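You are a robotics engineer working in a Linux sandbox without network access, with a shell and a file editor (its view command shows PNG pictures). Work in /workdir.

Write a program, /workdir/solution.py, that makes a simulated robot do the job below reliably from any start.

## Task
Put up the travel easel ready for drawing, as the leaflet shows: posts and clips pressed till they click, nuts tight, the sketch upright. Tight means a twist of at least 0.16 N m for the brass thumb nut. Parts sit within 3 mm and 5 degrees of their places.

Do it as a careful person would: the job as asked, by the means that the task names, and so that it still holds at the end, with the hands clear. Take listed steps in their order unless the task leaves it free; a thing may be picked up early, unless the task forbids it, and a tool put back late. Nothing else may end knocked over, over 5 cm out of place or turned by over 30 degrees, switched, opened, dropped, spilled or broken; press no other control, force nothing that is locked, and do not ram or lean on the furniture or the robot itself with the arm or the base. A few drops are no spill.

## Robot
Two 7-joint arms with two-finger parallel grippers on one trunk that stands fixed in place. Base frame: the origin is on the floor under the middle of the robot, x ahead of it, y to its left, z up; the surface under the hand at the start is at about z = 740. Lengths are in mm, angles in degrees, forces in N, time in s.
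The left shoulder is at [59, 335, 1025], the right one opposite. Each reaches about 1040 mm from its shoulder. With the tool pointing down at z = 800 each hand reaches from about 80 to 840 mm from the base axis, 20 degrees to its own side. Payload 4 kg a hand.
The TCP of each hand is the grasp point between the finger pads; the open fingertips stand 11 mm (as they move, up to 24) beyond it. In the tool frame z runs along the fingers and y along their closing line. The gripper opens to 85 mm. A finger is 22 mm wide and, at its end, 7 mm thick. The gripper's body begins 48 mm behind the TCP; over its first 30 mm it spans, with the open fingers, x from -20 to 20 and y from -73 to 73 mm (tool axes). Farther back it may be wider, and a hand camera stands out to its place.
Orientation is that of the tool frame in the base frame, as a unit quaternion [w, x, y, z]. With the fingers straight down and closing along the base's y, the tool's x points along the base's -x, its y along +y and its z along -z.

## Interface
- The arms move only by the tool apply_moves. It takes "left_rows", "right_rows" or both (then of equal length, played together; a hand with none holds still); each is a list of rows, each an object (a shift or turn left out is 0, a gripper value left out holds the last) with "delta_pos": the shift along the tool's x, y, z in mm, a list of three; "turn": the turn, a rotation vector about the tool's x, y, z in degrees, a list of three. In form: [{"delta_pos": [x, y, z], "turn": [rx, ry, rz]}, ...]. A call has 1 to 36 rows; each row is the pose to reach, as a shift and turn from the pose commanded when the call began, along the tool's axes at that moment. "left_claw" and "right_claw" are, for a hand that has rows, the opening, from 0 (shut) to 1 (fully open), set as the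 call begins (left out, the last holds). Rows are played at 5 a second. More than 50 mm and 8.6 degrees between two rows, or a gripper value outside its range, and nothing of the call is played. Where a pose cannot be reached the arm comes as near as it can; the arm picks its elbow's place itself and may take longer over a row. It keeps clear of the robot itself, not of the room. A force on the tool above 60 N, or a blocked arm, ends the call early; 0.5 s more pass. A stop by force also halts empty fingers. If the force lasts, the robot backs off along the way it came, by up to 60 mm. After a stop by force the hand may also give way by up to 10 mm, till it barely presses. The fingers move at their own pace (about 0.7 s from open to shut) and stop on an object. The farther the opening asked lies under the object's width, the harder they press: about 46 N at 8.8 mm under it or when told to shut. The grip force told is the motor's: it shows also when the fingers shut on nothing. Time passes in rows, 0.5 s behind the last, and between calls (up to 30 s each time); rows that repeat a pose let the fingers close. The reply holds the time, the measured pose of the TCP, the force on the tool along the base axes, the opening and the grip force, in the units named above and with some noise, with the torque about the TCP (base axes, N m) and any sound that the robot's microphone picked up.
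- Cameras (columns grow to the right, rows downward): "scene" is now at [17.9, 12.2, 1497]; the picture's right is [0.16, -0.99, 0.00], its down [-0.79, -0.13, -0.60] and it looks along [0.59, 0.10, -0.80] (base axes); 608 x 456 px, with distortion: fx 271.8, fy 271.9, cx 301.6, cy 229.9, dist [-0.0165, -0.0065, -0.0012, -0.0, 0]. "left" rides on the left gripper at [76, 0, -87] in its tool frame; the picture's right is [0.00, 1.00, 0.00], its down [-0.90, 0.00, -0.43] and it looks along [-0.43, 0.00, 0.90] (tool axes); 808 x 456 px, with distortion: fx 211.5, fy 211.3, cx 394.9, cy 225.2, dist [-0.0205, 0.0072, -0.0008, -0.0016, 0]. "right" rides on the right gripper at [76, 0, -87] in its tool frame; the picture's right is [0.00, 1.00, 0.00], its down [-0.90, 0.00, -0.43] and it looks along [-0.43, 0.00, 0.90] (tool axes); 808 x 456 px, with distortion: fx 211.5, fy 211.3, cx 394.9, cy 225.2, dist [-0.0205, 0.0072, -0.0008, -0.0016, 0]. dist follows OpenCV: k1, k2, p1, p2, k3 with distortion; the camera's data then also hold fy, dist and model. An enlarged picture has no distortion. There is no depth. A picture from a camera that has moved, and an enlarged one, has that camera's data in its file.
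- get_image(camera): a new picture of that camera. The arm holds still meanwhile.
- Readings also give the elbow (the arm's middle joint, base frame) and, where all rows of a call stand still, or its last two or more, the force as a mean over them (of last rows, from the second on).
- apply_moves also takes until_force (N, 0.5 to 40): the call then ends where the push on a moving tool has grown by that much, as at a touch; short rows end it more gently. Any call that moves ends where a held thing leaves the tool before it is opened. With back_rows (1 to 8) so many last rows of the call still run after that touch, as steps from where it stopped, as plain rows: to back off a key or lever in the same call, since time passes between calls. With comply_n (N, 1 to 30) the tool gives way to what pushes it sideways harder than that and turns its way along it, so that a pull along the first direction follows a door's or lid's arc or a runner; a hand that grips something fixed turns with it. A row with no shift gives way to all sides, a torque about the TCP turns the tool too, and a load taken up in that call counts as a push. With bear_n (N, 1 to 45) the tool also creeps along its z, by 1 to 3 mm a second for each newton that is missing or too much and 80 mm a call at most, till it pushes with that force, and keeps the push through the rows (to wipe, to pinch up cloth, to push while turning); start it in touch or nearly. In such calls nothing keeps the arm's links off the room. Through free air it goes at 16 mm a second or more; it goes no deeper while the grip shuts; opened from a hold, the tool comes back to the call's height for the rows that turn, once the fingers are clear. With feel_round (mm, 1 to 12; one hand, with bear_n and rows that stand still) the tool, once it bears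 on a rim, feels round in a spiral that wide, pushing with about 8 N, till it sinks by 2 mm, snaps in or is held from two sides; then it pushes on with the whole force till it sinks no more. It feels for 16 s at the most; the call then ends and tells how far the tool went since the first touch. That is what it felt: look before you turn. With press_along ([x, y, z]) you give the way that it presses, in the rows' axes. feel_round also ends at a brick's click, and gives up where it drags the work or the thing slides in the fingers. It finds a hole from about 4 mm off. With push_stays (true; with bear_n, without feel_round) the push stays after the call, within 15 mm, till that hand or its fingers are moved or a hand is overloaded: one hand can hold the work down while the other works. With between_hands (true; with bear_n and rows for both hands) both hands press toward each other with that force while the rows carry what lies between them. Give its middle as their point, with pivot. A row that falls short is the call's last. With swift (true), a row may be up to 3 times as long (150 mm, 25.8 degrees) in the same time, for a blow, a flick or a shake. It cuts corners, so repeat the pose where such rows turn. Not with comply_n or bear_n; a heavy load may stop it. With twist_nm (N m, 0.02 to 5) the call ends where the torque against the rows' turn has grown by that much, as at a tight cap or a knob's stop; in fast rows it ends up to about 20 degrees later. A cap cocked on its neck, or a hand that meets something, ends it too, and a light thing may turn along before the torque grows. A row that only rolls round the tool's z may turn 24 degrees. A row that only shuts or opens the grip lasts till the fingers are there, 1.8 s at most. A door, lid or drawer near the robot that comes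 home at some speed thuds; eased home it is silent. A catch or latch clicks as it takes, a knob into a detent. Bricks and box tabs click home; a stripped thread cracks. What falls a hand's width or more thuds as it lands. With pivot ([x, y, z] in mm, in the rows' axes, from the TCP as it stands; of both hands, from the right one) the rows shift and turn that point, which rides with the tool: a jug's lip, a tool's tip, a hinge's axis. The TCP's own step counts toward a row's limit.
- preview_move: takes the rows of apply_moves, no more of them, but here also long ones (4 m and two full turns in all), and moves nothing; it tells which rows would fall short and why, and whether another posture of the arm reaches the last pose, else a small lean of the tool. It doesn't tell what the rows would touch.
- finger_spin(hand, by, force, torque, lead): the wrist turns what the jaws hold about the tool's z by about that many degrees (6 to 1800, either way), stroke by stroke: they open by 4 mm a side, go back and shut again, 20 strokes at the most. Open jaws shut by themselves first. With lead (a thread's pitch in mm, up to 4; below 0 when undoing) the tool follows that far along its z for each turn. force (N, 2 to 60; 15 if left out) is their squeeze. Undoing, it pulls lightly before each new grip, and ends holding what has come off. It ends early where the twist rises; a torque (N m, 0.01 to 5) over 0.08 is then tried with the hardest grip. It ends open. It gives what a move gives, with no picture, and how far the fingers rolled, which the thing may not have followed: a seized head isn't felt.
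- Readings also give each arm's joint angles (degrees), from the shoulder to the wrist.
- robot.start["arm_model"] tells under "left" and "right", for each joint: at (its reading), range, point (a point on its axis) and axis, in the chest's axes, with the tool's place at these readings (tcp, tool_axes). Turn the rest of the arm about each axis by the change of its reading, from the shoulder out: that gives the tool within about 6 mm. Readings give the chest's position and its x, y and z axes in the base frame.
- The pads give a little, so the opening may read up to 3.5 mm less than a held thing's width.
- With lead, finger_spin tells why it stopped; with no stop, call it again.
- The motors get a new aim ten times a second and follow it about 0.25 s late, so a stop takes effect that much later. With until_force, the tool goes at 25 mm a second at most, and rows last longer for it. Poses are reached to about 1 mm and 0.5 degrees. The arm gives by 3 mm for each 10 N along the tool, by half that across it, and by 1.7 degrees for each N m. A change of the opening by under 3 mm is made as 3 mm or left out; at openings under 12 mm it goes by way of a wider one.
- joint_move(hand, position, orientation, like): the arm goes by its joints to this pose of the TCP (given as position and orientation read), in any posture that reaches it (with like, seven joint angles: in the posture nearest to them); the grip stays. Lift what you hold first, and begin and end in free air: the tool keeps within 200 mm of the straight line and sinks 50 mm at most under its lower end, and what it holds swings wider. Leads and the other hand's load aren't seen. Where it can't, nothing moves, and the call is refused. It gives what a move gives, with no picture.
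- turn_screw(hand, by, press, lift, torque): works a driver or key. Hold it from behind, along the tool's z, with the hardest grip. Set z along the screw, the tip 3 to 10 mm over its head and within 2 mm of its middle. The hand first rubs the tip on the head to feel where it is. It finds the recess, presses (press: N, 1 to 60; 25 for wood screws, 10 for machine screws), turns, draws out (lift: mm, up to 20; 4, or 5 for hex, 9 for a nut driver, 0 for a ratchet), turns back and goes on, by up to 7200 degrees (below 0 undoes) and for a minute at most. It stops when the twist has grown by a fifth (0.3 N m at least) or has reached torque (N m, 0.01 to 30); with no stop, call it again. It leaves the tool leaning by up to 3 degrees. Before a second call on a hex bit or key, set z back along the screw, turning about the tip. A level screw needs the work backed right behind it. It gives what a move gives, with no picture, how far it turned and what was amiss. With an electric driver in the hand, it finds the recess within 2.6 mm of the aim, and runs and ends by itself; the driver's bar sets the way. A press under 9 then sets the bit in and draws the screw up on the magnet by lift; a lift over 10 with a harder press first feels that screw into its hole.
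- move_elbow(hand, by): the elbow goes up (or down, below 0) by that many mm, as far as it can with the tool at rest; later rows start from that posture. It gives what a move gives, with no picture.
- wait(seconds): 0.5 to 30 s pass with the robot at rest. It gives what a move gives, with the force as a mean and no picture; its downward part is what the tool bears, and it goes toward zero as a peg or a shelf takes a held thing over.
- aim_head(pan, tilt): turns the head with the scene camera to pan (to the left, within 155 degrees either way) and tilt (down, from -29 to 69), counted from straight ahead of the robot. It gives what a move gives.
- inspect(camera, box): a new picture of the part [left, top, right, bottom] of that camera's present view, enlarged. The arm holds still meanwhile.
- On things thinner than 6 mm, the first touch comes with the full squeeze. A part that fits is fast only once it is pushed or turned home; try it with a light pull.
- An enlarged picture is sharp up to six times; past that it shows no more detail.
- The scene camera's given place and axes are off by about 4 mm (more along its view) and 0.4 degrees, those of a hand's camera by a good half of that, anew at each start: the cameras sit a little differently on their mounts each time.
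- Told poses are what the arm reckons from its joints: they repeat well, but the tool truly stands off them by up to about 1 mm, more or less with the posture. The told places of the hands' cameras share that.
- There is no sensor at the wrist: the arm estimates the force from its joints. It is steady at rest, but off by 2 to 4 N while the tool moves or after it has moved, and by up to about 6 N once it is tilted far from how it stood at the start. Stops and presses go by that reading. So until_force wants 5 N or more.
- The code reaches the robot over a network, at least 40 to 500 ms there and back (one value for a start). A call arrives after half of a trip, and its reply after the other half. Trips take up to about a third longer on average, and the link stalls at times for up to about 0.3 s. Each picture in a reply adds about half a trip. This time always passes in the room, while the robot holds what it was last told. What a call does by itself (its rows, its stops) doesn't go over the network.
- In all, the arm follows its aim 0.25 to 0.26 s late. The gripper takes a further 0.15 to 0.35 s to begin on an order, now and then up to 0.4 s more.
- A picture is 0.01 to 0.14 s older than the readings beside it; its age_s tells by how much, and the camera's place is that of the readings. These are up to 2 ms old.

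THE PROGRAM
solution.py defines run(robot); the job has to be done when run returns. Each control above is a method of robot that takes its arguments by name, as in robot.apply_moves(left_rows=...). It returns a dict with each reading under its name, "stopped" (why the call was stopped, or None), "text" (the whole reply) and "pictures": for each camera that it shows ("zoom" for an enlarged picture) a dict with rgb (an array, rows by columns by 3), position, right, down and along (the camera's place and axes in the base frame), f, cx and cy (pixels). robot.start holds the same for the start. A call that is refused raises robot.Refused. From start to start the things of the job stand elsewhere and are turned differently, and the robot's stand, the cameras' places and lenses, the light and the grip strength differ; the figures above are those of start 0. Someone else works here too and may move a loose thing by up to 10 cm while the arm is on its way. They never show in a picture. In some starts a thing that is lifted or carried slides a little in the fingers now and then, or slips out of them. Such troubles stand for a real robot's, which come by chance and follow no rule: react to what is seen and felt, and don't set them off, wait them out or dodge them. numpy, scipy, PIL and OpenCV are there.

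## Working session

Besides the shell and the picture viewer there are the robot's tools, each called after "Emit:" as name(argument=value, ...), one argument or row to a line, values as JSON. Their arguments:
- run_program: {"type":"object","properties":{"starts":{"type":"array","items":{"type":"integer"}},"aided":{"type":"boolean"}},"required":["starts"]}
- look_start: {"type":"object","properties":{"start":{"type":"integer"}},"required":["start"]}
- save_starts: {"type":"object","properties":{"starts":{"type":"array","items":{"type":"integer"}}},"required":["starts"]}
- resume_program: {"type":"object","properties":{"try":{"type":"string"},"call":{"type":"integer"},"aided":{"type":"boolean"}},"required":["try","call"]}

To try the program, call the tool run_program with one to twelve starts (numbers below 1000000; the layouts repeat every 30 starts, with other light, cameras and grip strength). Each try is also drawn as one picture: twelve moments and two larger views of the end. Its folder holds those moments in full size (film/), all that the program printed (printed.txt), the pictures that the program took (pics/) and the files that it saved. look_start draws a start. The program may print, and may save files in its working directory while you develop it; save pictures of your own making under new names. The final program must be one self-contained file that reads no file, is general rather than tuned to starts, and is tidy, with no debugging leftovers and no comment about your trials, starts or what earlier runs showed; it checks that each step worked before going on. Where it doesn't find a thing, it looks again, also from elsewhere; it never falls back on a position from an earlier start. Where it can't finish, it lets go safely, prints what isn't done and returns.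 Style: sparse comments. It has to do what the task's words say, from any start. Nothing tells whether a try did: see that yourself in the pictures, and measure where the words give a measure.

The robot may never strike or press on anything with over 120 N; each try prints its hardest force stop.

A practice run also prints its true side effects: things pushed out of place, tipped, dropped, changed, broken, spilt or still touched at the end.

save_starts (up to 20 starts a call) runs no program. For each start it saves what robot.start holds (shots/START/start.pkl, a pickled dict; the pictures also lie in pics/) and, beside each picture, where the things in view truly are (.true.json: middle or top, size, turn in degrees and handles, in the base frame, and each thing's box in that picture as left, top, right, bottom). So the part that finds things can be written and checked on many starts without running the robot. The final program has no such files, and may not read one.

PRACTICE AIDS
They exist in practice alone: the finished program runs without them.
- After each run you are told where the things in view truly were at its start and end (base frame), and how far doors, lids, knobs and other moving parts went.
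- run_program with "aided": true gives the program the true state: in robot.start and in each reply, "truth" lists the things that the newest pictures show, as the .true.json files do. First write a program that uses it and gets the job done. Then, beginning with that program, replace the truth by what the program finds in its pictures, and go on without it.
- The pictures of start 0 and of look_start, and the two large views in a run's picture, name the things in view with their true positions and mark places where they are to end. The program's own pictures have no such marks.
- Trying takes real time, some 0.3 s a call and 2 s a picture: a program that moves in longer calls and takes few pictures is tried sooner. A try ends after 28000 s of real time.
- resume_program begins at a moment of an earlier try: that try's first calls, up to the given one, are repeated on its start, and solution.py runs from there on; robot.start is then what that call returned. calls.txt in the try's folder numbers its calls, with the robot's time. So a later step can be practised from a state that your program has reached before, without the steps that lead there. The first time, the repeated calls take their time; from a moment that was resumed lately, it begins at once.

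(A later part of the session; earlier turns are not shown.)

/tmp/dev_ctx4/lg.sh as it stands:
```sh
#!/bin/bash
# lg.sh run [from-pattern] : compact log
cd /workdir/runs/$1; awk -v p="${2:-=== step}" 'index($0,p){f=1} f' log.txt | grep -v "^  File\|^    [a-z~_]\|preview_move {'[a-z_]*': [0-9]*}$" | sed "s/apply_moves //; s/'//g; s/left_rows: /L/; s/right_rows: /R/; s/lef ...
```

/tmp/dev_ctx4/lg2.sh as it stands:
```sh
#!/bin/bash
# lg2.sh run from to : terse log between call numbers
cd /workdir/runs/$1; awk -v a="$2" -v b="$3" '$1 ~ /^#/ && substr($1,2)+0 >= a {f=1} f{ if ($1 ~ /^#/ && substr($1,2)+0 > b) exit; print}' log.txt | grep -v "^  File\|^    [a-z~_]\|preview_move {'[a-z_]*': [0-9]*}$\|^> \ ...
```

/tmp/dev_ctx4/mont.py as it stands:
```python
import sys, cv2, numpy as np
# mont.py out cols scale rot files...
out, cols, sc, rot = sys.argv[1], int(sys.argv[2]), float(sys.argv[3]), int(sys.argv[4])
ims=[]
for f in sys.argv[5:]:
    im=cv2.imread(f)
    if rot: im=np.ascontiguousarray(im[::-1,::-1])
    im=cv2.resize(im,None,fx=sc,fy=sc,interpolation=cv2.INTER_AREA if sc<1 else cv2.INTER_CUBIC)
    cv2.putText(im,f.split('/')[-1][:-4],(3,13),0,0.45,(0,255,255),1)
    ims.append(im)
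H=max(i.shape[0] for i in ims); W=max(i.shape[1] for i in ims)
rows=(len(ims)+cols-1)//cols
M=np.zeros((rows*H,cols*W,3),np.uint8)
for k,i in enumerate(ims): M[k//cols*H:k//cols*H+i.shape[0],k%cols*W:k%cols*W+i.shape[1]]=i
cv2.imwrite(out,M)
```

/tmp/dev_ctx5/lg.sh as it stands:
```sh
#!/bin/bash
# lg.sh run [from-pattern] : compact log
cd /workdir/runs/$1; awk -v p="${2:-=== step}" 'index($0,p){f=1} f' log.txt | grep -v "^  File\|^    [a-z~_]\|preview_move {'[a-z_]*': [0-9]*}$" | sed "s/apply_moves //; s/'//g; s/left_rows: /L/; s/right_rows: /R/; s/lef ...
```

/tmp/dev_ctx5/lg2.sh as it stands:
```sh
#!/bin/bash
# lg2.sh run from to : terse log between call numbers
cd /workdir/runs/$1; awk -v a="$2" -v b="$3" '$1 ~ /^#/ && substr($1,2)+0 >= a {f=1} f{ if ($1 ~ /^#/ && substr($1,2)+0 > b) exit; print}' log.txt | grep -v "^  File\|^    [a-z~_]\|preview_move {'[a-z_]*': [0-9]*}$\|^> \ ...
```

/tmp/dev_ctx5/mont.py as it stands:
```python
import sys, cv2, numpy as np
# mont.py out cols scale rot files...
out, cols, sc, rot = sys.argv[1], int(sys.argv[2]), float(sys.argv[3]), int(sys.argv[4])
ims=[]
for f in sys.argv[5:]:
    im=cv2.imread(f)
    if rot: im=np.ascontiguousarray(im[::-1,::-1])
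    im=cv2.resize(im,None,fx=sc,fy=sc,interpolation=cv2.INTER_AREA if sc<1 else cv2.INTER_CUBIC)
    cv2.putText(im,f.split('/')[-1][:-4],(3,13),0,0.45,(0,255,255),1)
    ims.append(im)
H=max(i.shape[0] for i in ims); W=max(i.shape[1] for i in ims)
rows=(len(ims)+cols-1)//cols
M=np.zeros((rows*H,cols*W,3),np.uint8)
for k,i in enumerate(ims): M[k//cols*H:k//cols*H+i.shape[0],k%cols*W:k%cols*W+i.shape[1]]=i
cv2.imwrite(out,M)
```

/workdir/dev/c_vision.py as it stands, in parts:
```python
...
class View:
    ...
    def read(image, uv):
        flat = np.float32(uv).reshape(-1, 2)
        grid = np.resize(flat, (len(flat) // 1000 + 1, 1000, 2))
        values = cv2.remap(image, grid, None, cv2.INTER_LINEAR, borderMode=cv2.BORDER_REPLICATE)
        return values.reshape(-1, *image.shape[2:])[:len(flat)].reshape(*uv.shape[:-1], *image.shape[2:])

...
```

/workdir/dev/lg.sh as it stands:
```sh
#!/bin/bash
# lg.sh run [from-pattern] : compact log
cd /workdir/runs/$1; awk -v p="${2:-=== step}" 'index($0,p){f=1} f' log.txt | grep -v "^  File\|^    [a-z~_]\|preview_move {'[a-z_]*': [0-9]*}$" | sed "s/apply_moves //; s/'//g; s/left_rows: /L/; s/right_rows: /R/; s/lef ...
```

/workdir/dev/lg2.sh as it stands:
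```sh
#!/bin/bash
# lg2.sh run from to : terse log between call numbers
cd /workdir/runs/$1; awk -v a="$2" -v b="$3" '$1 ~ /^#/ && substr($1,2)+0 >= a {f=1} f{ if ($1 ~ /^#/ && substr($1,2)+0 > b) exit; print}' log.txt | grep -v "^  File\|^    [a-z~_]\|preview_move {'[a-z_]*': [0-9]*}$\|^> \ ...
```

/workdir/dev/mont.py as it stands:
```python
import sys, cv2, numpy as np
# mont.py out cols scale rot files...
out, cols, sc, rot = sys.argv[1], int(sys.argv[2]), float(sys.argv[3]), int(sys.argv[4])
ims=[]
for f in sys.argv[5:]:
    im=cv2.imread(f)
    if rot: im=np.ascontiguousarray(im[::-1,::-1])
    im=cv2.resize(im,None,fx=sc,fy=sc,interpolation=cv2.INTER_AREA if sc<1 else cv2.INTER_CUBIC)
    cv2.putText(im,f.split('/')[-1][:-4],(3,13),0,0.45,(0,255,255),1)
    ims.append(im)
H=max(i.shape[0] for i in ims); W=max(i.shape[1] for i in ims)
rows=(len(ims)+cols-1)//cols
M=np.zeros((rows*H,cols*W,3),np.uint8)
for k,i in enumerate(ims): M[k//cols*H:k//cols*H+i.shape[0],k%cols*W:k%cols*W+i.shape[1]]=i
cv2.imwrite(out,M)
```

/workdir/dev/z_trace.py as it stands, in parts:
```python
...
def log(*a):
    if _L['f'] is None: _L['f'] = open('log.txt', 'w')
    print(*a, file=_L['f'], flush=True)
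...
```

```bash
cd /workdir/dev; grep -n "=== step 1[2-4]" ../runs/023_start55/log.txt ../runs/023_start7/log.txt | cut -d: -f1,3 | sed 's/.*023_//'; a=$(grep "=== step 12" ../runs/023_start55/log.txt | sed 's/.*call \([0-9]*\).*/\1/'); ./lg2.sh 023_start55 $((a+8)) $((a+75)) 170 | grep -v "send_home\|joint_move\|fits"
```

```text
start55/log.txt:=== step 12 the left clip call 306 real 1107
start55/log.txt:=== step 13 the right clip call 478 real 1468
start55/log.txt:=== step 14 the eraser call 735 real 1979
start7/log.txt:=== step 12 the left clip call 295 real 1120
start7/log.txt:=== step 13 the right clip call 333 real 1247
#315 {L21} p[528.7,170.5,988.6] F[2.1,-0.1,0.7] w40.0 g40.3
#316 {L5} p[540.7,204.2,930.2] F[1.9,-0.6,0.5] w40.0 g40.9
held [ 4.1  0.1 22.3] r[-34.9  34.6 -84.8]
easel [414.7 138.5 739.6] r[  0.2   0.  -88. ]
#318 {L2} p[525.7,207.0,922.6] F[1.4,0.4,0.5] w40.0 g40.7
#319 {L15, until_force: 8} p[514.1,206.0,917.2] F[1.1,-1.2,3.4] w40.0 g40.3 STOP  13 (left hand): touch; the commanded pose now lies on the rows line, as far along as the
feel left 7.1
#320 {L1, claw: 0.59} p[513.8,206.3,915.8] F[1.5,-0.7,2.1] w50.1 g0.1 | heard: thud
#321 {L6} p[536.7,207.7,982.3] F[0.6,0.3,1.8] w50.1 g0.1
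> fasten_clip the left clip
#323 {L5, claw: 0.0} p[530.1,206.7,947.1] F[0.2,-1.0,2.3] w0.0 g32.8
#325 {R21, claw: 0.0} p[327.5,-31.4,927.8] F[-0.5,0.7,-1.7] w0.0 g32.0
#326 {R9, claw: 0.0} p[297.0,199.0,862.3] F[-1.6,-1.2,-1.1] w0.0 g32.2
#327 {R5} p[297.4,199.3,826.8] F[0.2,0.8,-1.7] w0.0 g32.4
#328 {R2} p[302.3,199.9,829.7] F[-0.4,0.0,-2.2] w0.0 g32.3
#329 {L5} p[526.6,206.4,912.5] F[0.2,0.8,0.7] w0.0 g32.7
#330 {L10, until_force: 7} p[509.7,206.3,904.4] F[3.0,0.5,1.4] w0.0 g31.3
feel left 1.0
#331 {L6, bear_n: 14.5, press_along: [-0.87, -0.01, 0.5]} p[507.7,207.0,904.6] F[12.2,0.9,5.0] w0.0 g31.1
#332 {L6, bear_n: 22.5, press_along: [-0.88, -0.01, 0.48]} p[505.2,207.8,904.7] F[19.9,2.1,10.2] w0.0 g31.1
#333 {L6, bear_n: 30.5, press_along: [-0.88, -0.01, 0.47]} p[502.2,208.8,904.6] F[25.2,4.9,12.5] w0.0 g31.0
#334 {L6, bear_n: 38.5, press_along: [-0.89, -0.01, 0.46]} p[497.7,208.6,904.8] F[33.0,5.3,17.8] w0.0 g31.3
#335 {L6, bear_n: 45.0, press_along: [-0.89, -0.01, 0.45]} p[497.2,208.6,905.2] F[33.7,8.7,25.3] w0.0 g31.1
#336 {L6, bear_n: 2.0, press_along: [-0.91, -0.02, 0.42]} p[502.4,206.3,898.5] F[3.1,0.6,0.0] w0.0 g30.9
#337 {L2} p[507.9,206.5,901.0] F[0.7,0.5,0.9] w0.0 g33.3
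#338 {L6} p[513.7,206.9,971.0] F[1.1,-0.3,-1.2] w0.0 g32.9
#339 {R2} p[295.0,199.1,826.5] F[-1.5,-1.8,-0.4] w0.0 g32.6
#340 {R2} p[292.8,199.9,826.4] F[-1.5,-1.6,-1.0] w0.0 g32.5
#341 {R6} p[292.1,199.7,896.1] F[-1.4,-0.8,-0.5] w0.0 g32.0
#343 {R21, claw: 1.0} p[446.0,-387.8,997.9] F[-1.2,0.5,0.3] w85.2 g0.0
#344 {R8, claw: 1.0} p[400.2,-569.7,1030.1] F[-1.9,0.5,-0.1] w85.2 g0.1
#345 {L1, claw: 1.0} p[513.8,206.9,970.8] F[0.1,-0.7,-0.3] w85.2 g0.0
easel [410.8 139.1 739.8] r[  0.1   0.  -88. ]
check the left clip off 10.4 [-0.7 -0.3  0.6  0.1  0.  -0.1] 0.69 0.98
#348 {L18, claw: 1.0} p[472.8,191.1,978.0] F[0.5,-0.3,1.6] w85.2 g0.1
easel [409.3 137.3 740.4] r[ -0.1   0.1 -88.1]
check the left clip off inf [-0.7  0.5  0.1 -0.  -0.   0.2] 0.39 0.1
> find_lost 
> survey 
#351 {L19, claw: 1.0} p[399.1,569.7,1030.7] F[0.8,-1.0,0.2] w85.2 g0.1
#352 aim_head {pan: 4, tilt: 53}
#360 {L11, claw: 1.0} p[611.6,771.7,974.2] F[-1.6,0.6,0.4] w85.2 g0.1
#363 {L6, claw: 1.0} p[639.4,764.5,953.4] F[0.1,0.8,0.8] w85.2 g0.1
#366 {L14, claw: 1.0} p[398.2,571.0,1029.4] F[2.5,1.3,0.6] w85.2 g0.0
#368 {R13, claw: 1.0} p[659.9,-478.2,952.1] F[-1.0,1.3,-0.7] w85.2 g0.1
#371 {R10, claw: 1.0} p[709.9,-169.1,953.6] F[0.6,0.5,-0.8] w85.2 g0.1
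#374 {R15, claw: 1.0} p[398.4,-569.5,1030.5] F[-1.7,-1.2,-1.3] w85.2 g0.0
#376 {L15, claw: 1.0} p[660.8,140.2,959.1] F[-0.2,-0.4,0.2] w85.2 g0.1
plan clip at [546. 170. 750.] cost inf 0.3s []
plan clip at [278. -33. 765.] cost 4.3 0.1s [(0, 70, R, 0, 0.0, 0.0), (70, 1, L, 45, 0.7, 0.2)]
> take right clip  
#379 {L15, claw: 1.0} p[400.0,570.1,1030.3] F[0.2,1.2,1.9] w85.2 g0.1
#381 {R21, claw: 1.0} p[288.9,-76.2,863.8] F[-0.5,-0.4,-0.2] w85.2 g0.1
```

```bash
cd /workdir/dev && cat > clips.py <<'E'
import sys,re,glob
for f in sorted(sum((glob.glob(f'../runs/{p}*/log.txt') for p in sys.argv[1:]),[])):
    L=open(f).read().split('\n'); out=[]
    for i,l in enumerate(L):
        if l.startswith('> fasten_clip') :
            j=max(k for k in range(i) if 'feel left' in L[k])
            h=max(k for k in range(i) if 'held' in L[k])
            if i-j>8: out.append(l[18:19].upper()+' again'); 
            else:
                F=lambda s:[float(x) for x in re.search(r'F\[(.*?)\]',s)[1].split(',')]
                d=[round(a-b,1) for a,b in zip(F(L[j-1]),F(L[j-2]))]
                side=re.search(r'(left|right)_rows',L[j-1])[1][0]
                out.append(f"{l[18:19].upper()}{side} left{L[j].split()[-1]} dF{d} {L[h-1].split()[1]}"+(' THUD' if 'thud' in ''.join(L[j:i]) else ''))
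            k=next(k for k in range(i,len(L)) if 'check the' in L[k] or L[k].startswith('!'))
            seg='\n'.join(L[i:k]); m=re.search(r"bear_n': ([0-9.]+).*heard: snap",seg)
            out[-1]+=f" snap {m[1] if m else None} {L[k].strip()[:45] if L[k].startswith('!') else 'off '+L[k].split()[5]}"
    print(f.split('/')[2],' | '.join(out))
E
python3 clips.py 021 022 023
```

```text
021_start11 Ll left0.2 dF[-0.9, 0.2, 1.6] 1.00/0.98 snap 23.44 off left | Rr left0.2 dF[0.4, -1.1, 0.5] 1.00/1.00 snap 39.59 off left
021_start24 Ll left0.3 dF[-1.1, 0.3, -1.8] 1.00/0.90 snap 31.75 off left | Rl left1.0 dF[-0.3, -0.3, 3.5] 1.00/0.98 snap 38.89 off left
021_start30 
021_start9 Ll left0.3 dF[2.5, -1.0, 2.7] 0.97/0.97 snap 29.2 off left | Rr left0.5 dF[2.7, 1.8, 3.0] 1.00/0.98 snap None off right | R again snap 38.54 off right
022_start15 Ll left0.1 dF[0.4, -1.3, 4.8] 1.00/0.95 snap 20.59 off left | Rl left0.3 dF[0.3, 0.2, -0.2] 1.00/0.87 snap 20.91 off left
022_start19 Ll left0.6 dF[-1.7, -0.2, 1.8] 0.99/0.99 snap 22.89 off left | Rr left0.5 dF[0.9, -0.8, 2.5] 1.00/0.98 snap 27.07 off right
022_start2 Lr left0.3 dF[0.0, 1.0, 1.7] 0.99/1.00 snap 29.96 off left | Rr left1.2 dF[0.7, -1.2, 3.3] 0.98/0.98 snap 22.52 off right
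022_start25 Ll left0.5 dF[1.2, 1.0, 1.8] 1.00/0.86 snap 23.11 off left
023_start10 Ll left1.3 dF[-2.4, -1.0, 1.7] 1.00/1.00 snap 31.03 off left | Rl left1.2 dF[2.6, -0.2, 1.9] 1.00/1.00 snap 29.21 off left
023_start3 Ll left0.8 dF[3.1, 0.8, 3.6] 1.00/0.97 snap 29.7 off left | Rl left0.5 dF[-2.2, -1.0, 0.3] 1.00/0.99 snap 29.48 off left
023_start4 Ll left4.5 dF[1.7, -0.6, 2.3] 1.00/0.98 snap None off left | L again snap 36.83 off left | Rr left0.7 dF[1.0, 1.5, 1.9] 1.00/0.77 snap 23.02 off right
023_start5 Ll left0.7 dF[0.1, 0.3, 1.8] 1.00/0.95 snap 36.87 off left | Rl left0.8 dF[1.8, -0.8, 2.6] 1.00/0.99 snap 20.41 off left
023_start55 Ll left7.1 dF[-0.3, -1.6, 2.9] 1.00/0.94 THUD snap None off left | Ll left-0.1 dF[0.1, 2.9, 3.1] 1.00/0.96 snap 32.53 off left | Rr left20.7 dF[-9.2, 1.1, -6.2] 0.75/0.94 THUD snap None ! fasten_clip: the right hand stopped short:  | Rl left8.0 dF[0.8, -0.3, -1.5] 1.00/0.99 THUD snap None off left | Rl left0.5 dF[0.0, 0.4, 2.4] 0.90/0.93 snap 32.02 off left
023_start6 Ll left1.0 dF[0.6, 0.6, 2.0] 0.96/0.99 snap 31.33 off left | Rl left0.7 dF[-0.1, 0.8, 2.8] 1.00/0.96 snap 29.8 off left
023_start7 Ll left0.3 dF[0.5, -2.1, 2.8] 1.00/1.00 snap 30.7 off left | R again snap None off left
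023_start8 Ll left0.8 dF[-0.1, 1.2, 3.6] 0.99/0.97 snap 20.38 off left | Rl left0.9 dF[1.1, -0.1, 3.3] 1.00/0.98 snap 28.91 off left
```

```bash
cd /workdir/dev && ./lg2.sh 023_start7 333 395 150 | grep -v "send_home\|joint_move\|claw: 1.0} p"
```

```text
#340 {R5, claw: 0.59} p[363.5,-337.2,801.0] F[-0.7,3.4,1.8] w50.0 g0.1
#341 {R13, until_force: 9} p[347.7,-320.9,777.2] F[0.5,2.9,-1.2] w50.0 g0.1
feel left -0.5
#342 {R1, claw: 0.0} p[347.8,-321.0,777.3] F[0.3,2.6,-1.1] w40.0 g38.6
#343 {R5} p[347.8,-320.6,812.9] F[-0.4,3.2,-1.5] w40.0 g38.2
fits 1.00/0.95
took True [-4.7  0.1 22.3] r[-100.8  100.6  -42.1]
> lay_down right 
#345 {R21} p[649.3,-273.4,845.6] F[-0.7,1.9,-2.5] w40.0 g38.4
#346 {R5} p[664.5,-271.1,782.0] F[-0.5,2.6,-0.4] w40.0 g38.9
fits 0.98/0.41
held [-4.9 -0.  21.7] r[-100.1   99.9  -42.9]
#348 {R2} p[665.8,-270.7,775.1] F[-0.5,1.7,0.3] w40.0 g38.9
#349 {R8, until_force: 6} p[665.4,-270.5,768.0] F[0.4,2.9,1.8] w40.0 g39.1 STOP  8 (right hand): touch; the commanded pose now lies on the rows line, 
feel left 2.7
#350 {R1, claw: 0.59} p[665.4,-270.5,768.0] F[0.3,2.8,1.4] w50.0 g0.1
#351 {R6} p[665.3,-325.9,810.6] F[0.5,1.1,-2.5] w50.0 g0.1
plan clip at [ 665. -256.  750.] cost 0.2 0.1s [(0, 1, R, 75, 0.1, 0.0)]
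> take right clip  
#356 {R5, claw: 0.59} p[665.0,-275.0,800.9] F[0.6,1.9,-0.3] w50.0 g0.1
#357 {R12, until_force: 9} p[664.5,-263.9,771.7] F[-0.4,1.2,1.1] w50.0 g0.0
feel left 0.2
#358 {R1, claw: 0.0} p[664.6,-264.0,771.9] F[-0.5,1.4,1.3] w40.0 g38.7
#359 {R5} p[664.3,-264.3,806.3] F[0.5,1.8,0.1] w40.0 g38.9
fits 0.99/0.91
took True [-0.6  0.  24. ] r[-119.5 -119.4   15.5]
#361 {R21} p[664.3,-264.1,966.7] F[-0.2,1.9,1.0] w0.0 g31.0 STOP  5 (right hand): the held thing left the tool;  | stopped in row 5 (right hand): the 
fits 0.66/0.88 0.66/0.88 0.36/0.80 0.59/0.92 0.67/0.89 0.43/0.80
easel [517.6  29.5 740. ] r[  0.1  -0.  -86.9]
fits 0.66/0.88 0.66/0.88 0.36/0.80 0.59/0.92 0.67/0.89 0.43/0.80 0.11/0.10 0.11/0.10 0.32/0.28 0.76/0.55 0.35/0.28 0.66/0.82 0.67/0.57
check the right clip off 7.9 [ 0.3  0.  -0.   0.3 -0.1 -0.5] 0.67 0.57
> fasten_clip the right clip
#368 {L10, claw: 0.0} p[624.2,-30.2,949.4] F[0.6,-0.7,-1.1] w0.0 g31.5
#370 {R20, claw: 0.0} p[403.6,-42.1,862.2] F[-1.3,3.4,0.7] w0.0 g31.4
#371 {R5} p[405.7,-42.0,827.4] F[-0.1,4.0,1.2] w0.0 g31.6
#372 {R2} p[411.1,-41.0,830.1] F[-0.8,3.3,-0.1] w0.0 g31.9
#373 {L5} p[630.9,-30.3,915.3] F[-0.1,0.8,-0.9] w0.0 g32.1
#374 {L10, until_force: 7} p[613.6,-30.4,908.1] F[5.1,0.4,-0.1] w0.0 g29.0
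feel left 1.8
#375 {L6, bear_n: 13.57, press_along: [-0.97, -0.01, 0.25]} p[610.5,-30.4,908.9] F[12.5,-0.7,3.6] w0.0 g28.9
#376 {L6, bear_n: 21.57, press_along: [-0.97, -0.01, 0.23]} p[607.5,-30.4,910.3] F[20.0,-1.2,6.5] w0.0 g29.3
#377 {L6, bear_n: 29.57, press_along: [-0.98, -0.02, 0.22]} p[604.5,-29.5,911.9] F[26.1,-1.8,11.0] w0.0 g29.2
#378 {L6, bear_n: 37.57, press_along: [-0.98, -0.02, 0.21]} p[600.3,-26.4,912.1] F[33.1,1.3,14.6] w0.0 g28.8
#379 {L6, bear_n: 44.57, press_along: [-0.98, -0.03, 0.19]} p[597.3,-26.9,913.9] F[0.6,0.0,-1.1] w0.0 g31.6 STOP  6 (left hand): the arm was blocked; 
#380 {L6, bear_n: 1.07, press_along: [-0.98, -0.03, 0.18]} p[596.8,-26.7,913.2] F[1.1,-0.2,-0.8] w0.0 g30.8 | stops so far: 1
#381 {L2} p[603.1,-25.9,916.4] F[1.0,-0.1,-0.1] w0.0 g30.8 | stops so far: 1
#382 {L6} p[585.3,-25.8,984.5] F[-0.4,0.4,-0.1] w0.0 g31.1 | stops so far: 1
#383 {R2} p[393.9,-41.3,825.8] F[0.0,3.1,0.9] w0.0 g31.1 | stops so far: 1
#384 {R6} p[394.4,-40.2,895.8] F[-0.4,2.7,-1.0] w0.0 g31.6 | stops so far: 1
fits 0.23/0.57 0.74/0.75 0.53/0.67 0.52/0.68 0.75/0.75 0.48/0.67
easel [505.3  30.1 740.3] r[ -0.1   0.2 -86.6]
fits 0.23/0.57 0.74/0.75 0.53/0.67 0.52/0.68 0.75/0.75 0.48/0.67 0.10/0.04 0.10/0.04 0.40/0.11 0.60/0.12 0.42/0.14 0.35/0.50 0.29/0.49
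check the right clip off inf [-0.1  0.7  0.2  1.6  0.2  0.2] 0.29 0.49
fits 0.77/0.94 0.75/0.94 0.41/0.86 0.42/0.90 0.80/0.94 0.29/0.82
easel [506.2  31.5 741.3] r[ -0.2   0.3 -86.7]
fits 0.77/0.94 0.75/0.94 0.41/0.86 0.42/0.90 0.80/0.94 0.29/0.82 0.13/0.30 0.13/0.30 0.10/0.00 0.00/0.00 0.10/0.10 0.00/0.00 0.00/0.00
check the right clip off inf [0. 0. 0. 0. 0. 0.] 0.0 0.0
> find_lost 
> survey 
#394 aim_head {pan: 4, tilt: 53} | stops so far: 1
```

```bash
cd /workdir/dev && ./lg.sh 023_start7 "=== step 13" 170 | grep "plan\|^!\|check the\|took" ; python3 mont.py /tmp/a.png 3 0.66 0 $(ls ../runs/023_start7/v03[6-9]*.jpg ../runs/023_start7/v04*.jpg | head -6) ; ls ../runs/023_start7/v03[6-9]*.jpg ../runs/023_start7/v04*.jpg | wc -l; ls ../runs/023_start7/look4*
```

```text
   plan clip at [ 335. -308.  765.] cost 6.7 0.2s [(0, 239, R, 45, 2.0, 1.0), (239, 1, R, 75, 0.1, 0.0)]
     took True [-4.7  0.1 22.3] r[-100.8  100.6  -42.1]
   plan clip at [ 665. -256.  750.] cost 0.2 0.1s [(0, 1, R, 75, 0.1, 0.0)]
     took True [-0.6  0.  24. ] r[-119.5 -119.4   15.5]
> check the right clip
     check the right clip off 7.9 [ 0.3  0.  -0.   0.3 -0.1 -0.5] 0.67 0.57
> check the right clip left
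     check the right clip off inf [-0.1  0.7  0.2  1.6  0.2  0.2] 0.29 0.49
> check the right clip
     check the right clip off inf [0. 0. 0. 0. 0. 0.] 0.0 0.0
   plan clip at [ 667. -378.  765.] cost 6.0 0.1s [(0, 184, R, 0, 0.0, 0.0), (184, 1, R, 60, 1.4, 1.1)]
     took True [-8.   0.1 17.8] r[-69.3  69.4 -69.6]
   plan clip at [ 665. -244.  765.] cost 2.5 0.1s [(0, 1, R, 60, 1.4, 1.1)]
! take: the clip is not where it was
   plan clip at [ 666. -246.  742.] cost inf 0.1s []
   plan clip at [ 666. -246.  742.] cost inf 0.4s []
   plan clip at [ 666. -247.  742.] cost inf 0.1s []
   plan clip at [ 666. -247.  742.] cost inf 0.4s []
   plan clip at [ 666. -247.  742.] cost inf 0.1s []
   plan clip at [ 666. -247.  742.] cost inf 0.4s []
   plan clip at [ 667. -247.  742.] cost inf 0.1s []
   plan clip at [ 667. -247.  742.] cost inf 0.4s []
   plan clip at [ 666. -247.  742.] cost inf 0.1s []
   plan clip at [ 666. -247.  742.] cost inf 0.4s []
7
../runs/023_start7/look403.pkl
../runs/023_start7/look406.pkl
../runs/023_start7/look413.pkl
../runs/023_start7/look421.pkl
../runs/023_start7/look434.pkl
../runs/023_start7/look437.pkl
../runs/023_start7/look44.pkl
../runs/023_start7/look445.pkl
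../runs/023_start7/look451.pkl
../runs/023_start7/look454.pkl
../runs/023_start7/look467.pkl
../runs/023_start7/look47.pkl
../runs/023_start7/look479.pkl
../runs/023_start7/look491.pkl
```

View /tmp/a.png

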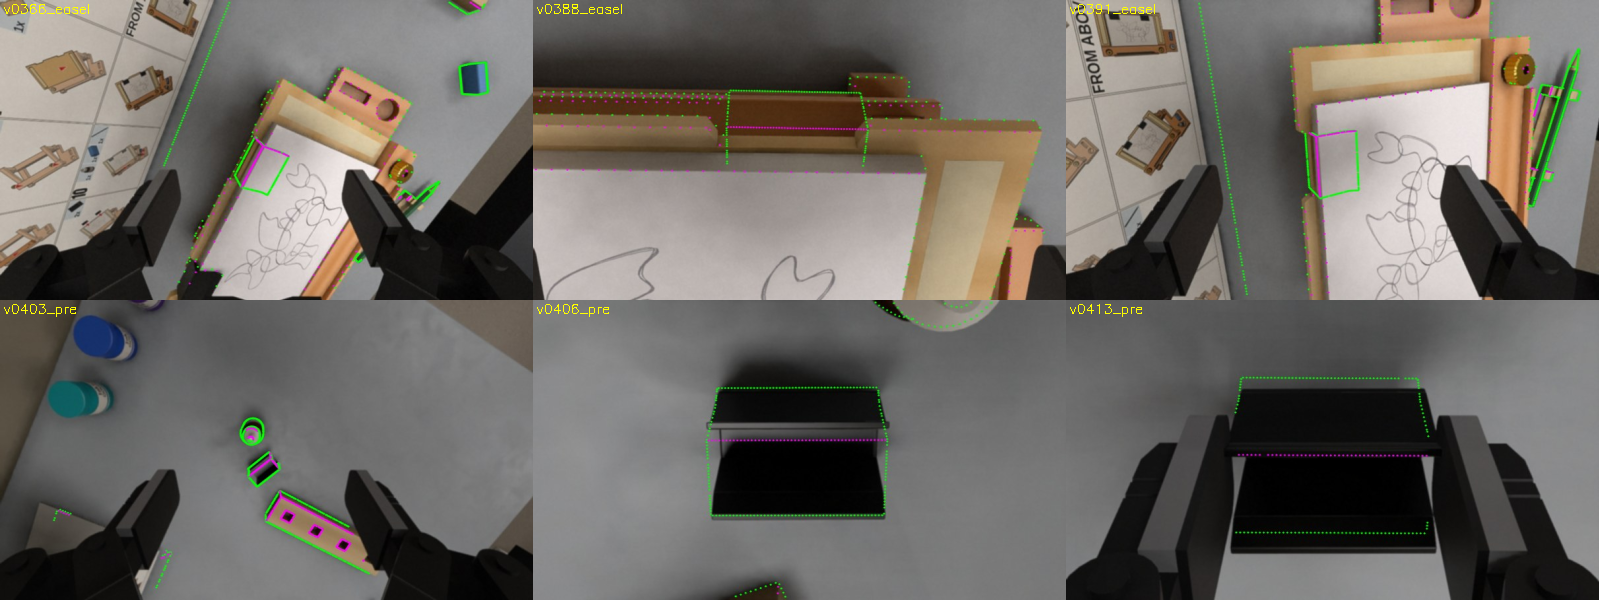

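```bash
cd /workdir/dev && cat > slips.py <<'E'
import sys,re,glob,numpy as np
P=lambda s:np.array([float(x) for x in re.search(r' p\[(.*?)\]',s)[1].split(',')])
for f in sorted(sum((glob.glob(f'../runs/{p}*/log.txt') for p in sys.argv[1:]),[])):
    L=open(f).read().split('\n')
    for i,l in enumerate(L):
        if 'left the tool' in l and l.startswith('   #'):
            t=max(k for k in range(i) if L[k].startswith('> take'))
            g=max(k for k in range(t,i) if 'feel left' in L[k] and k<t+12)+1
            kind=' '.join(L[t].split()[3:]); nxt=[x.strip()[:60] for x in L[i:i+120] if x.startswith('   plan '+kind)][:2]
            pre=[x.strip()[:42] for x in L[max(t-3,0):t] if x.startswith('   plan '+kind)]
            tt=lambda s:int(re.search(r' t(\d+) ',s)[1])
            print(f.split('/')[2],kind,'dt',tt(l)-tt(L[g]),'moved',(P(l)-P(L[g])).round(),re.search(r'row \d+',l)[0],'of',re.search(r"rows': (\d+)",l)[1],'thud' in l+L[i+1]+L[i+2],[x[5+len(kind):] for x in pre],'->',[x[5+len(kind):40] for x in nxt])
E
python3 slips.py 01 02; grep -c "not where it was\|took False" ../runs/02[0-3]*/log.txt | sed 's/.*runs.//; s/.log.txt//' | tr '\n' ' '
```

```text
018_start1 nut dt 2 moved [-0.  0. 35.] row 5 of 5 False [' at [426. -85. 740.] cost 0.2 0.1s'] -> []
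022_start19 bottle dt 2 moved [-1.  1. 35.] row 5 of 5 False [' at [624. -85. 740.] cost 0.3 0'] -> [' at [620. -91. 740.] cost 1.0']
023_start10 arm dt 2 moved [ 0.  1. 34.] row 4 of 5 False [' at [ 526. -202.  740.] cost 2.0 0'] -> [' at [ 527. -201.  740.] cost 1.2']
023_start10 eraser dt 4 moved [-78. 116. 101.] row 8 of 18 True [' at [ 714. -341.  740.] cost 0.'] -> [' at [ 653. -260.  740.] cost ']
023_start5 eraser dt 13 moved [ 96. 115.  19.] row 7 of 14 False [' at [ 345. -128.  740.] cost 0.'] -> []
023_start7 clip dt 4 moved [ -0.  -0. 195.] row 5 of 21 False [' at [ 665. -256.  750.] cost 0.2 '] -> [' at [ 667. -378.  765.] cost 6.', ' at [ 665. -244.  765.] cost 2.']
020_start0:0 020_start11:0 020_start24:1 020_start9:0 021_start11:0 021_start24:0 021_start30:0 021_start9:1 022_start15:0 022_start19:0 022_start2:1 022_start25:1 023_start10:0 023_start3:0 023_start4:0 023_start5:3 023_start55:5 023_start6:0 023_start7:1 023_start8:2 
```

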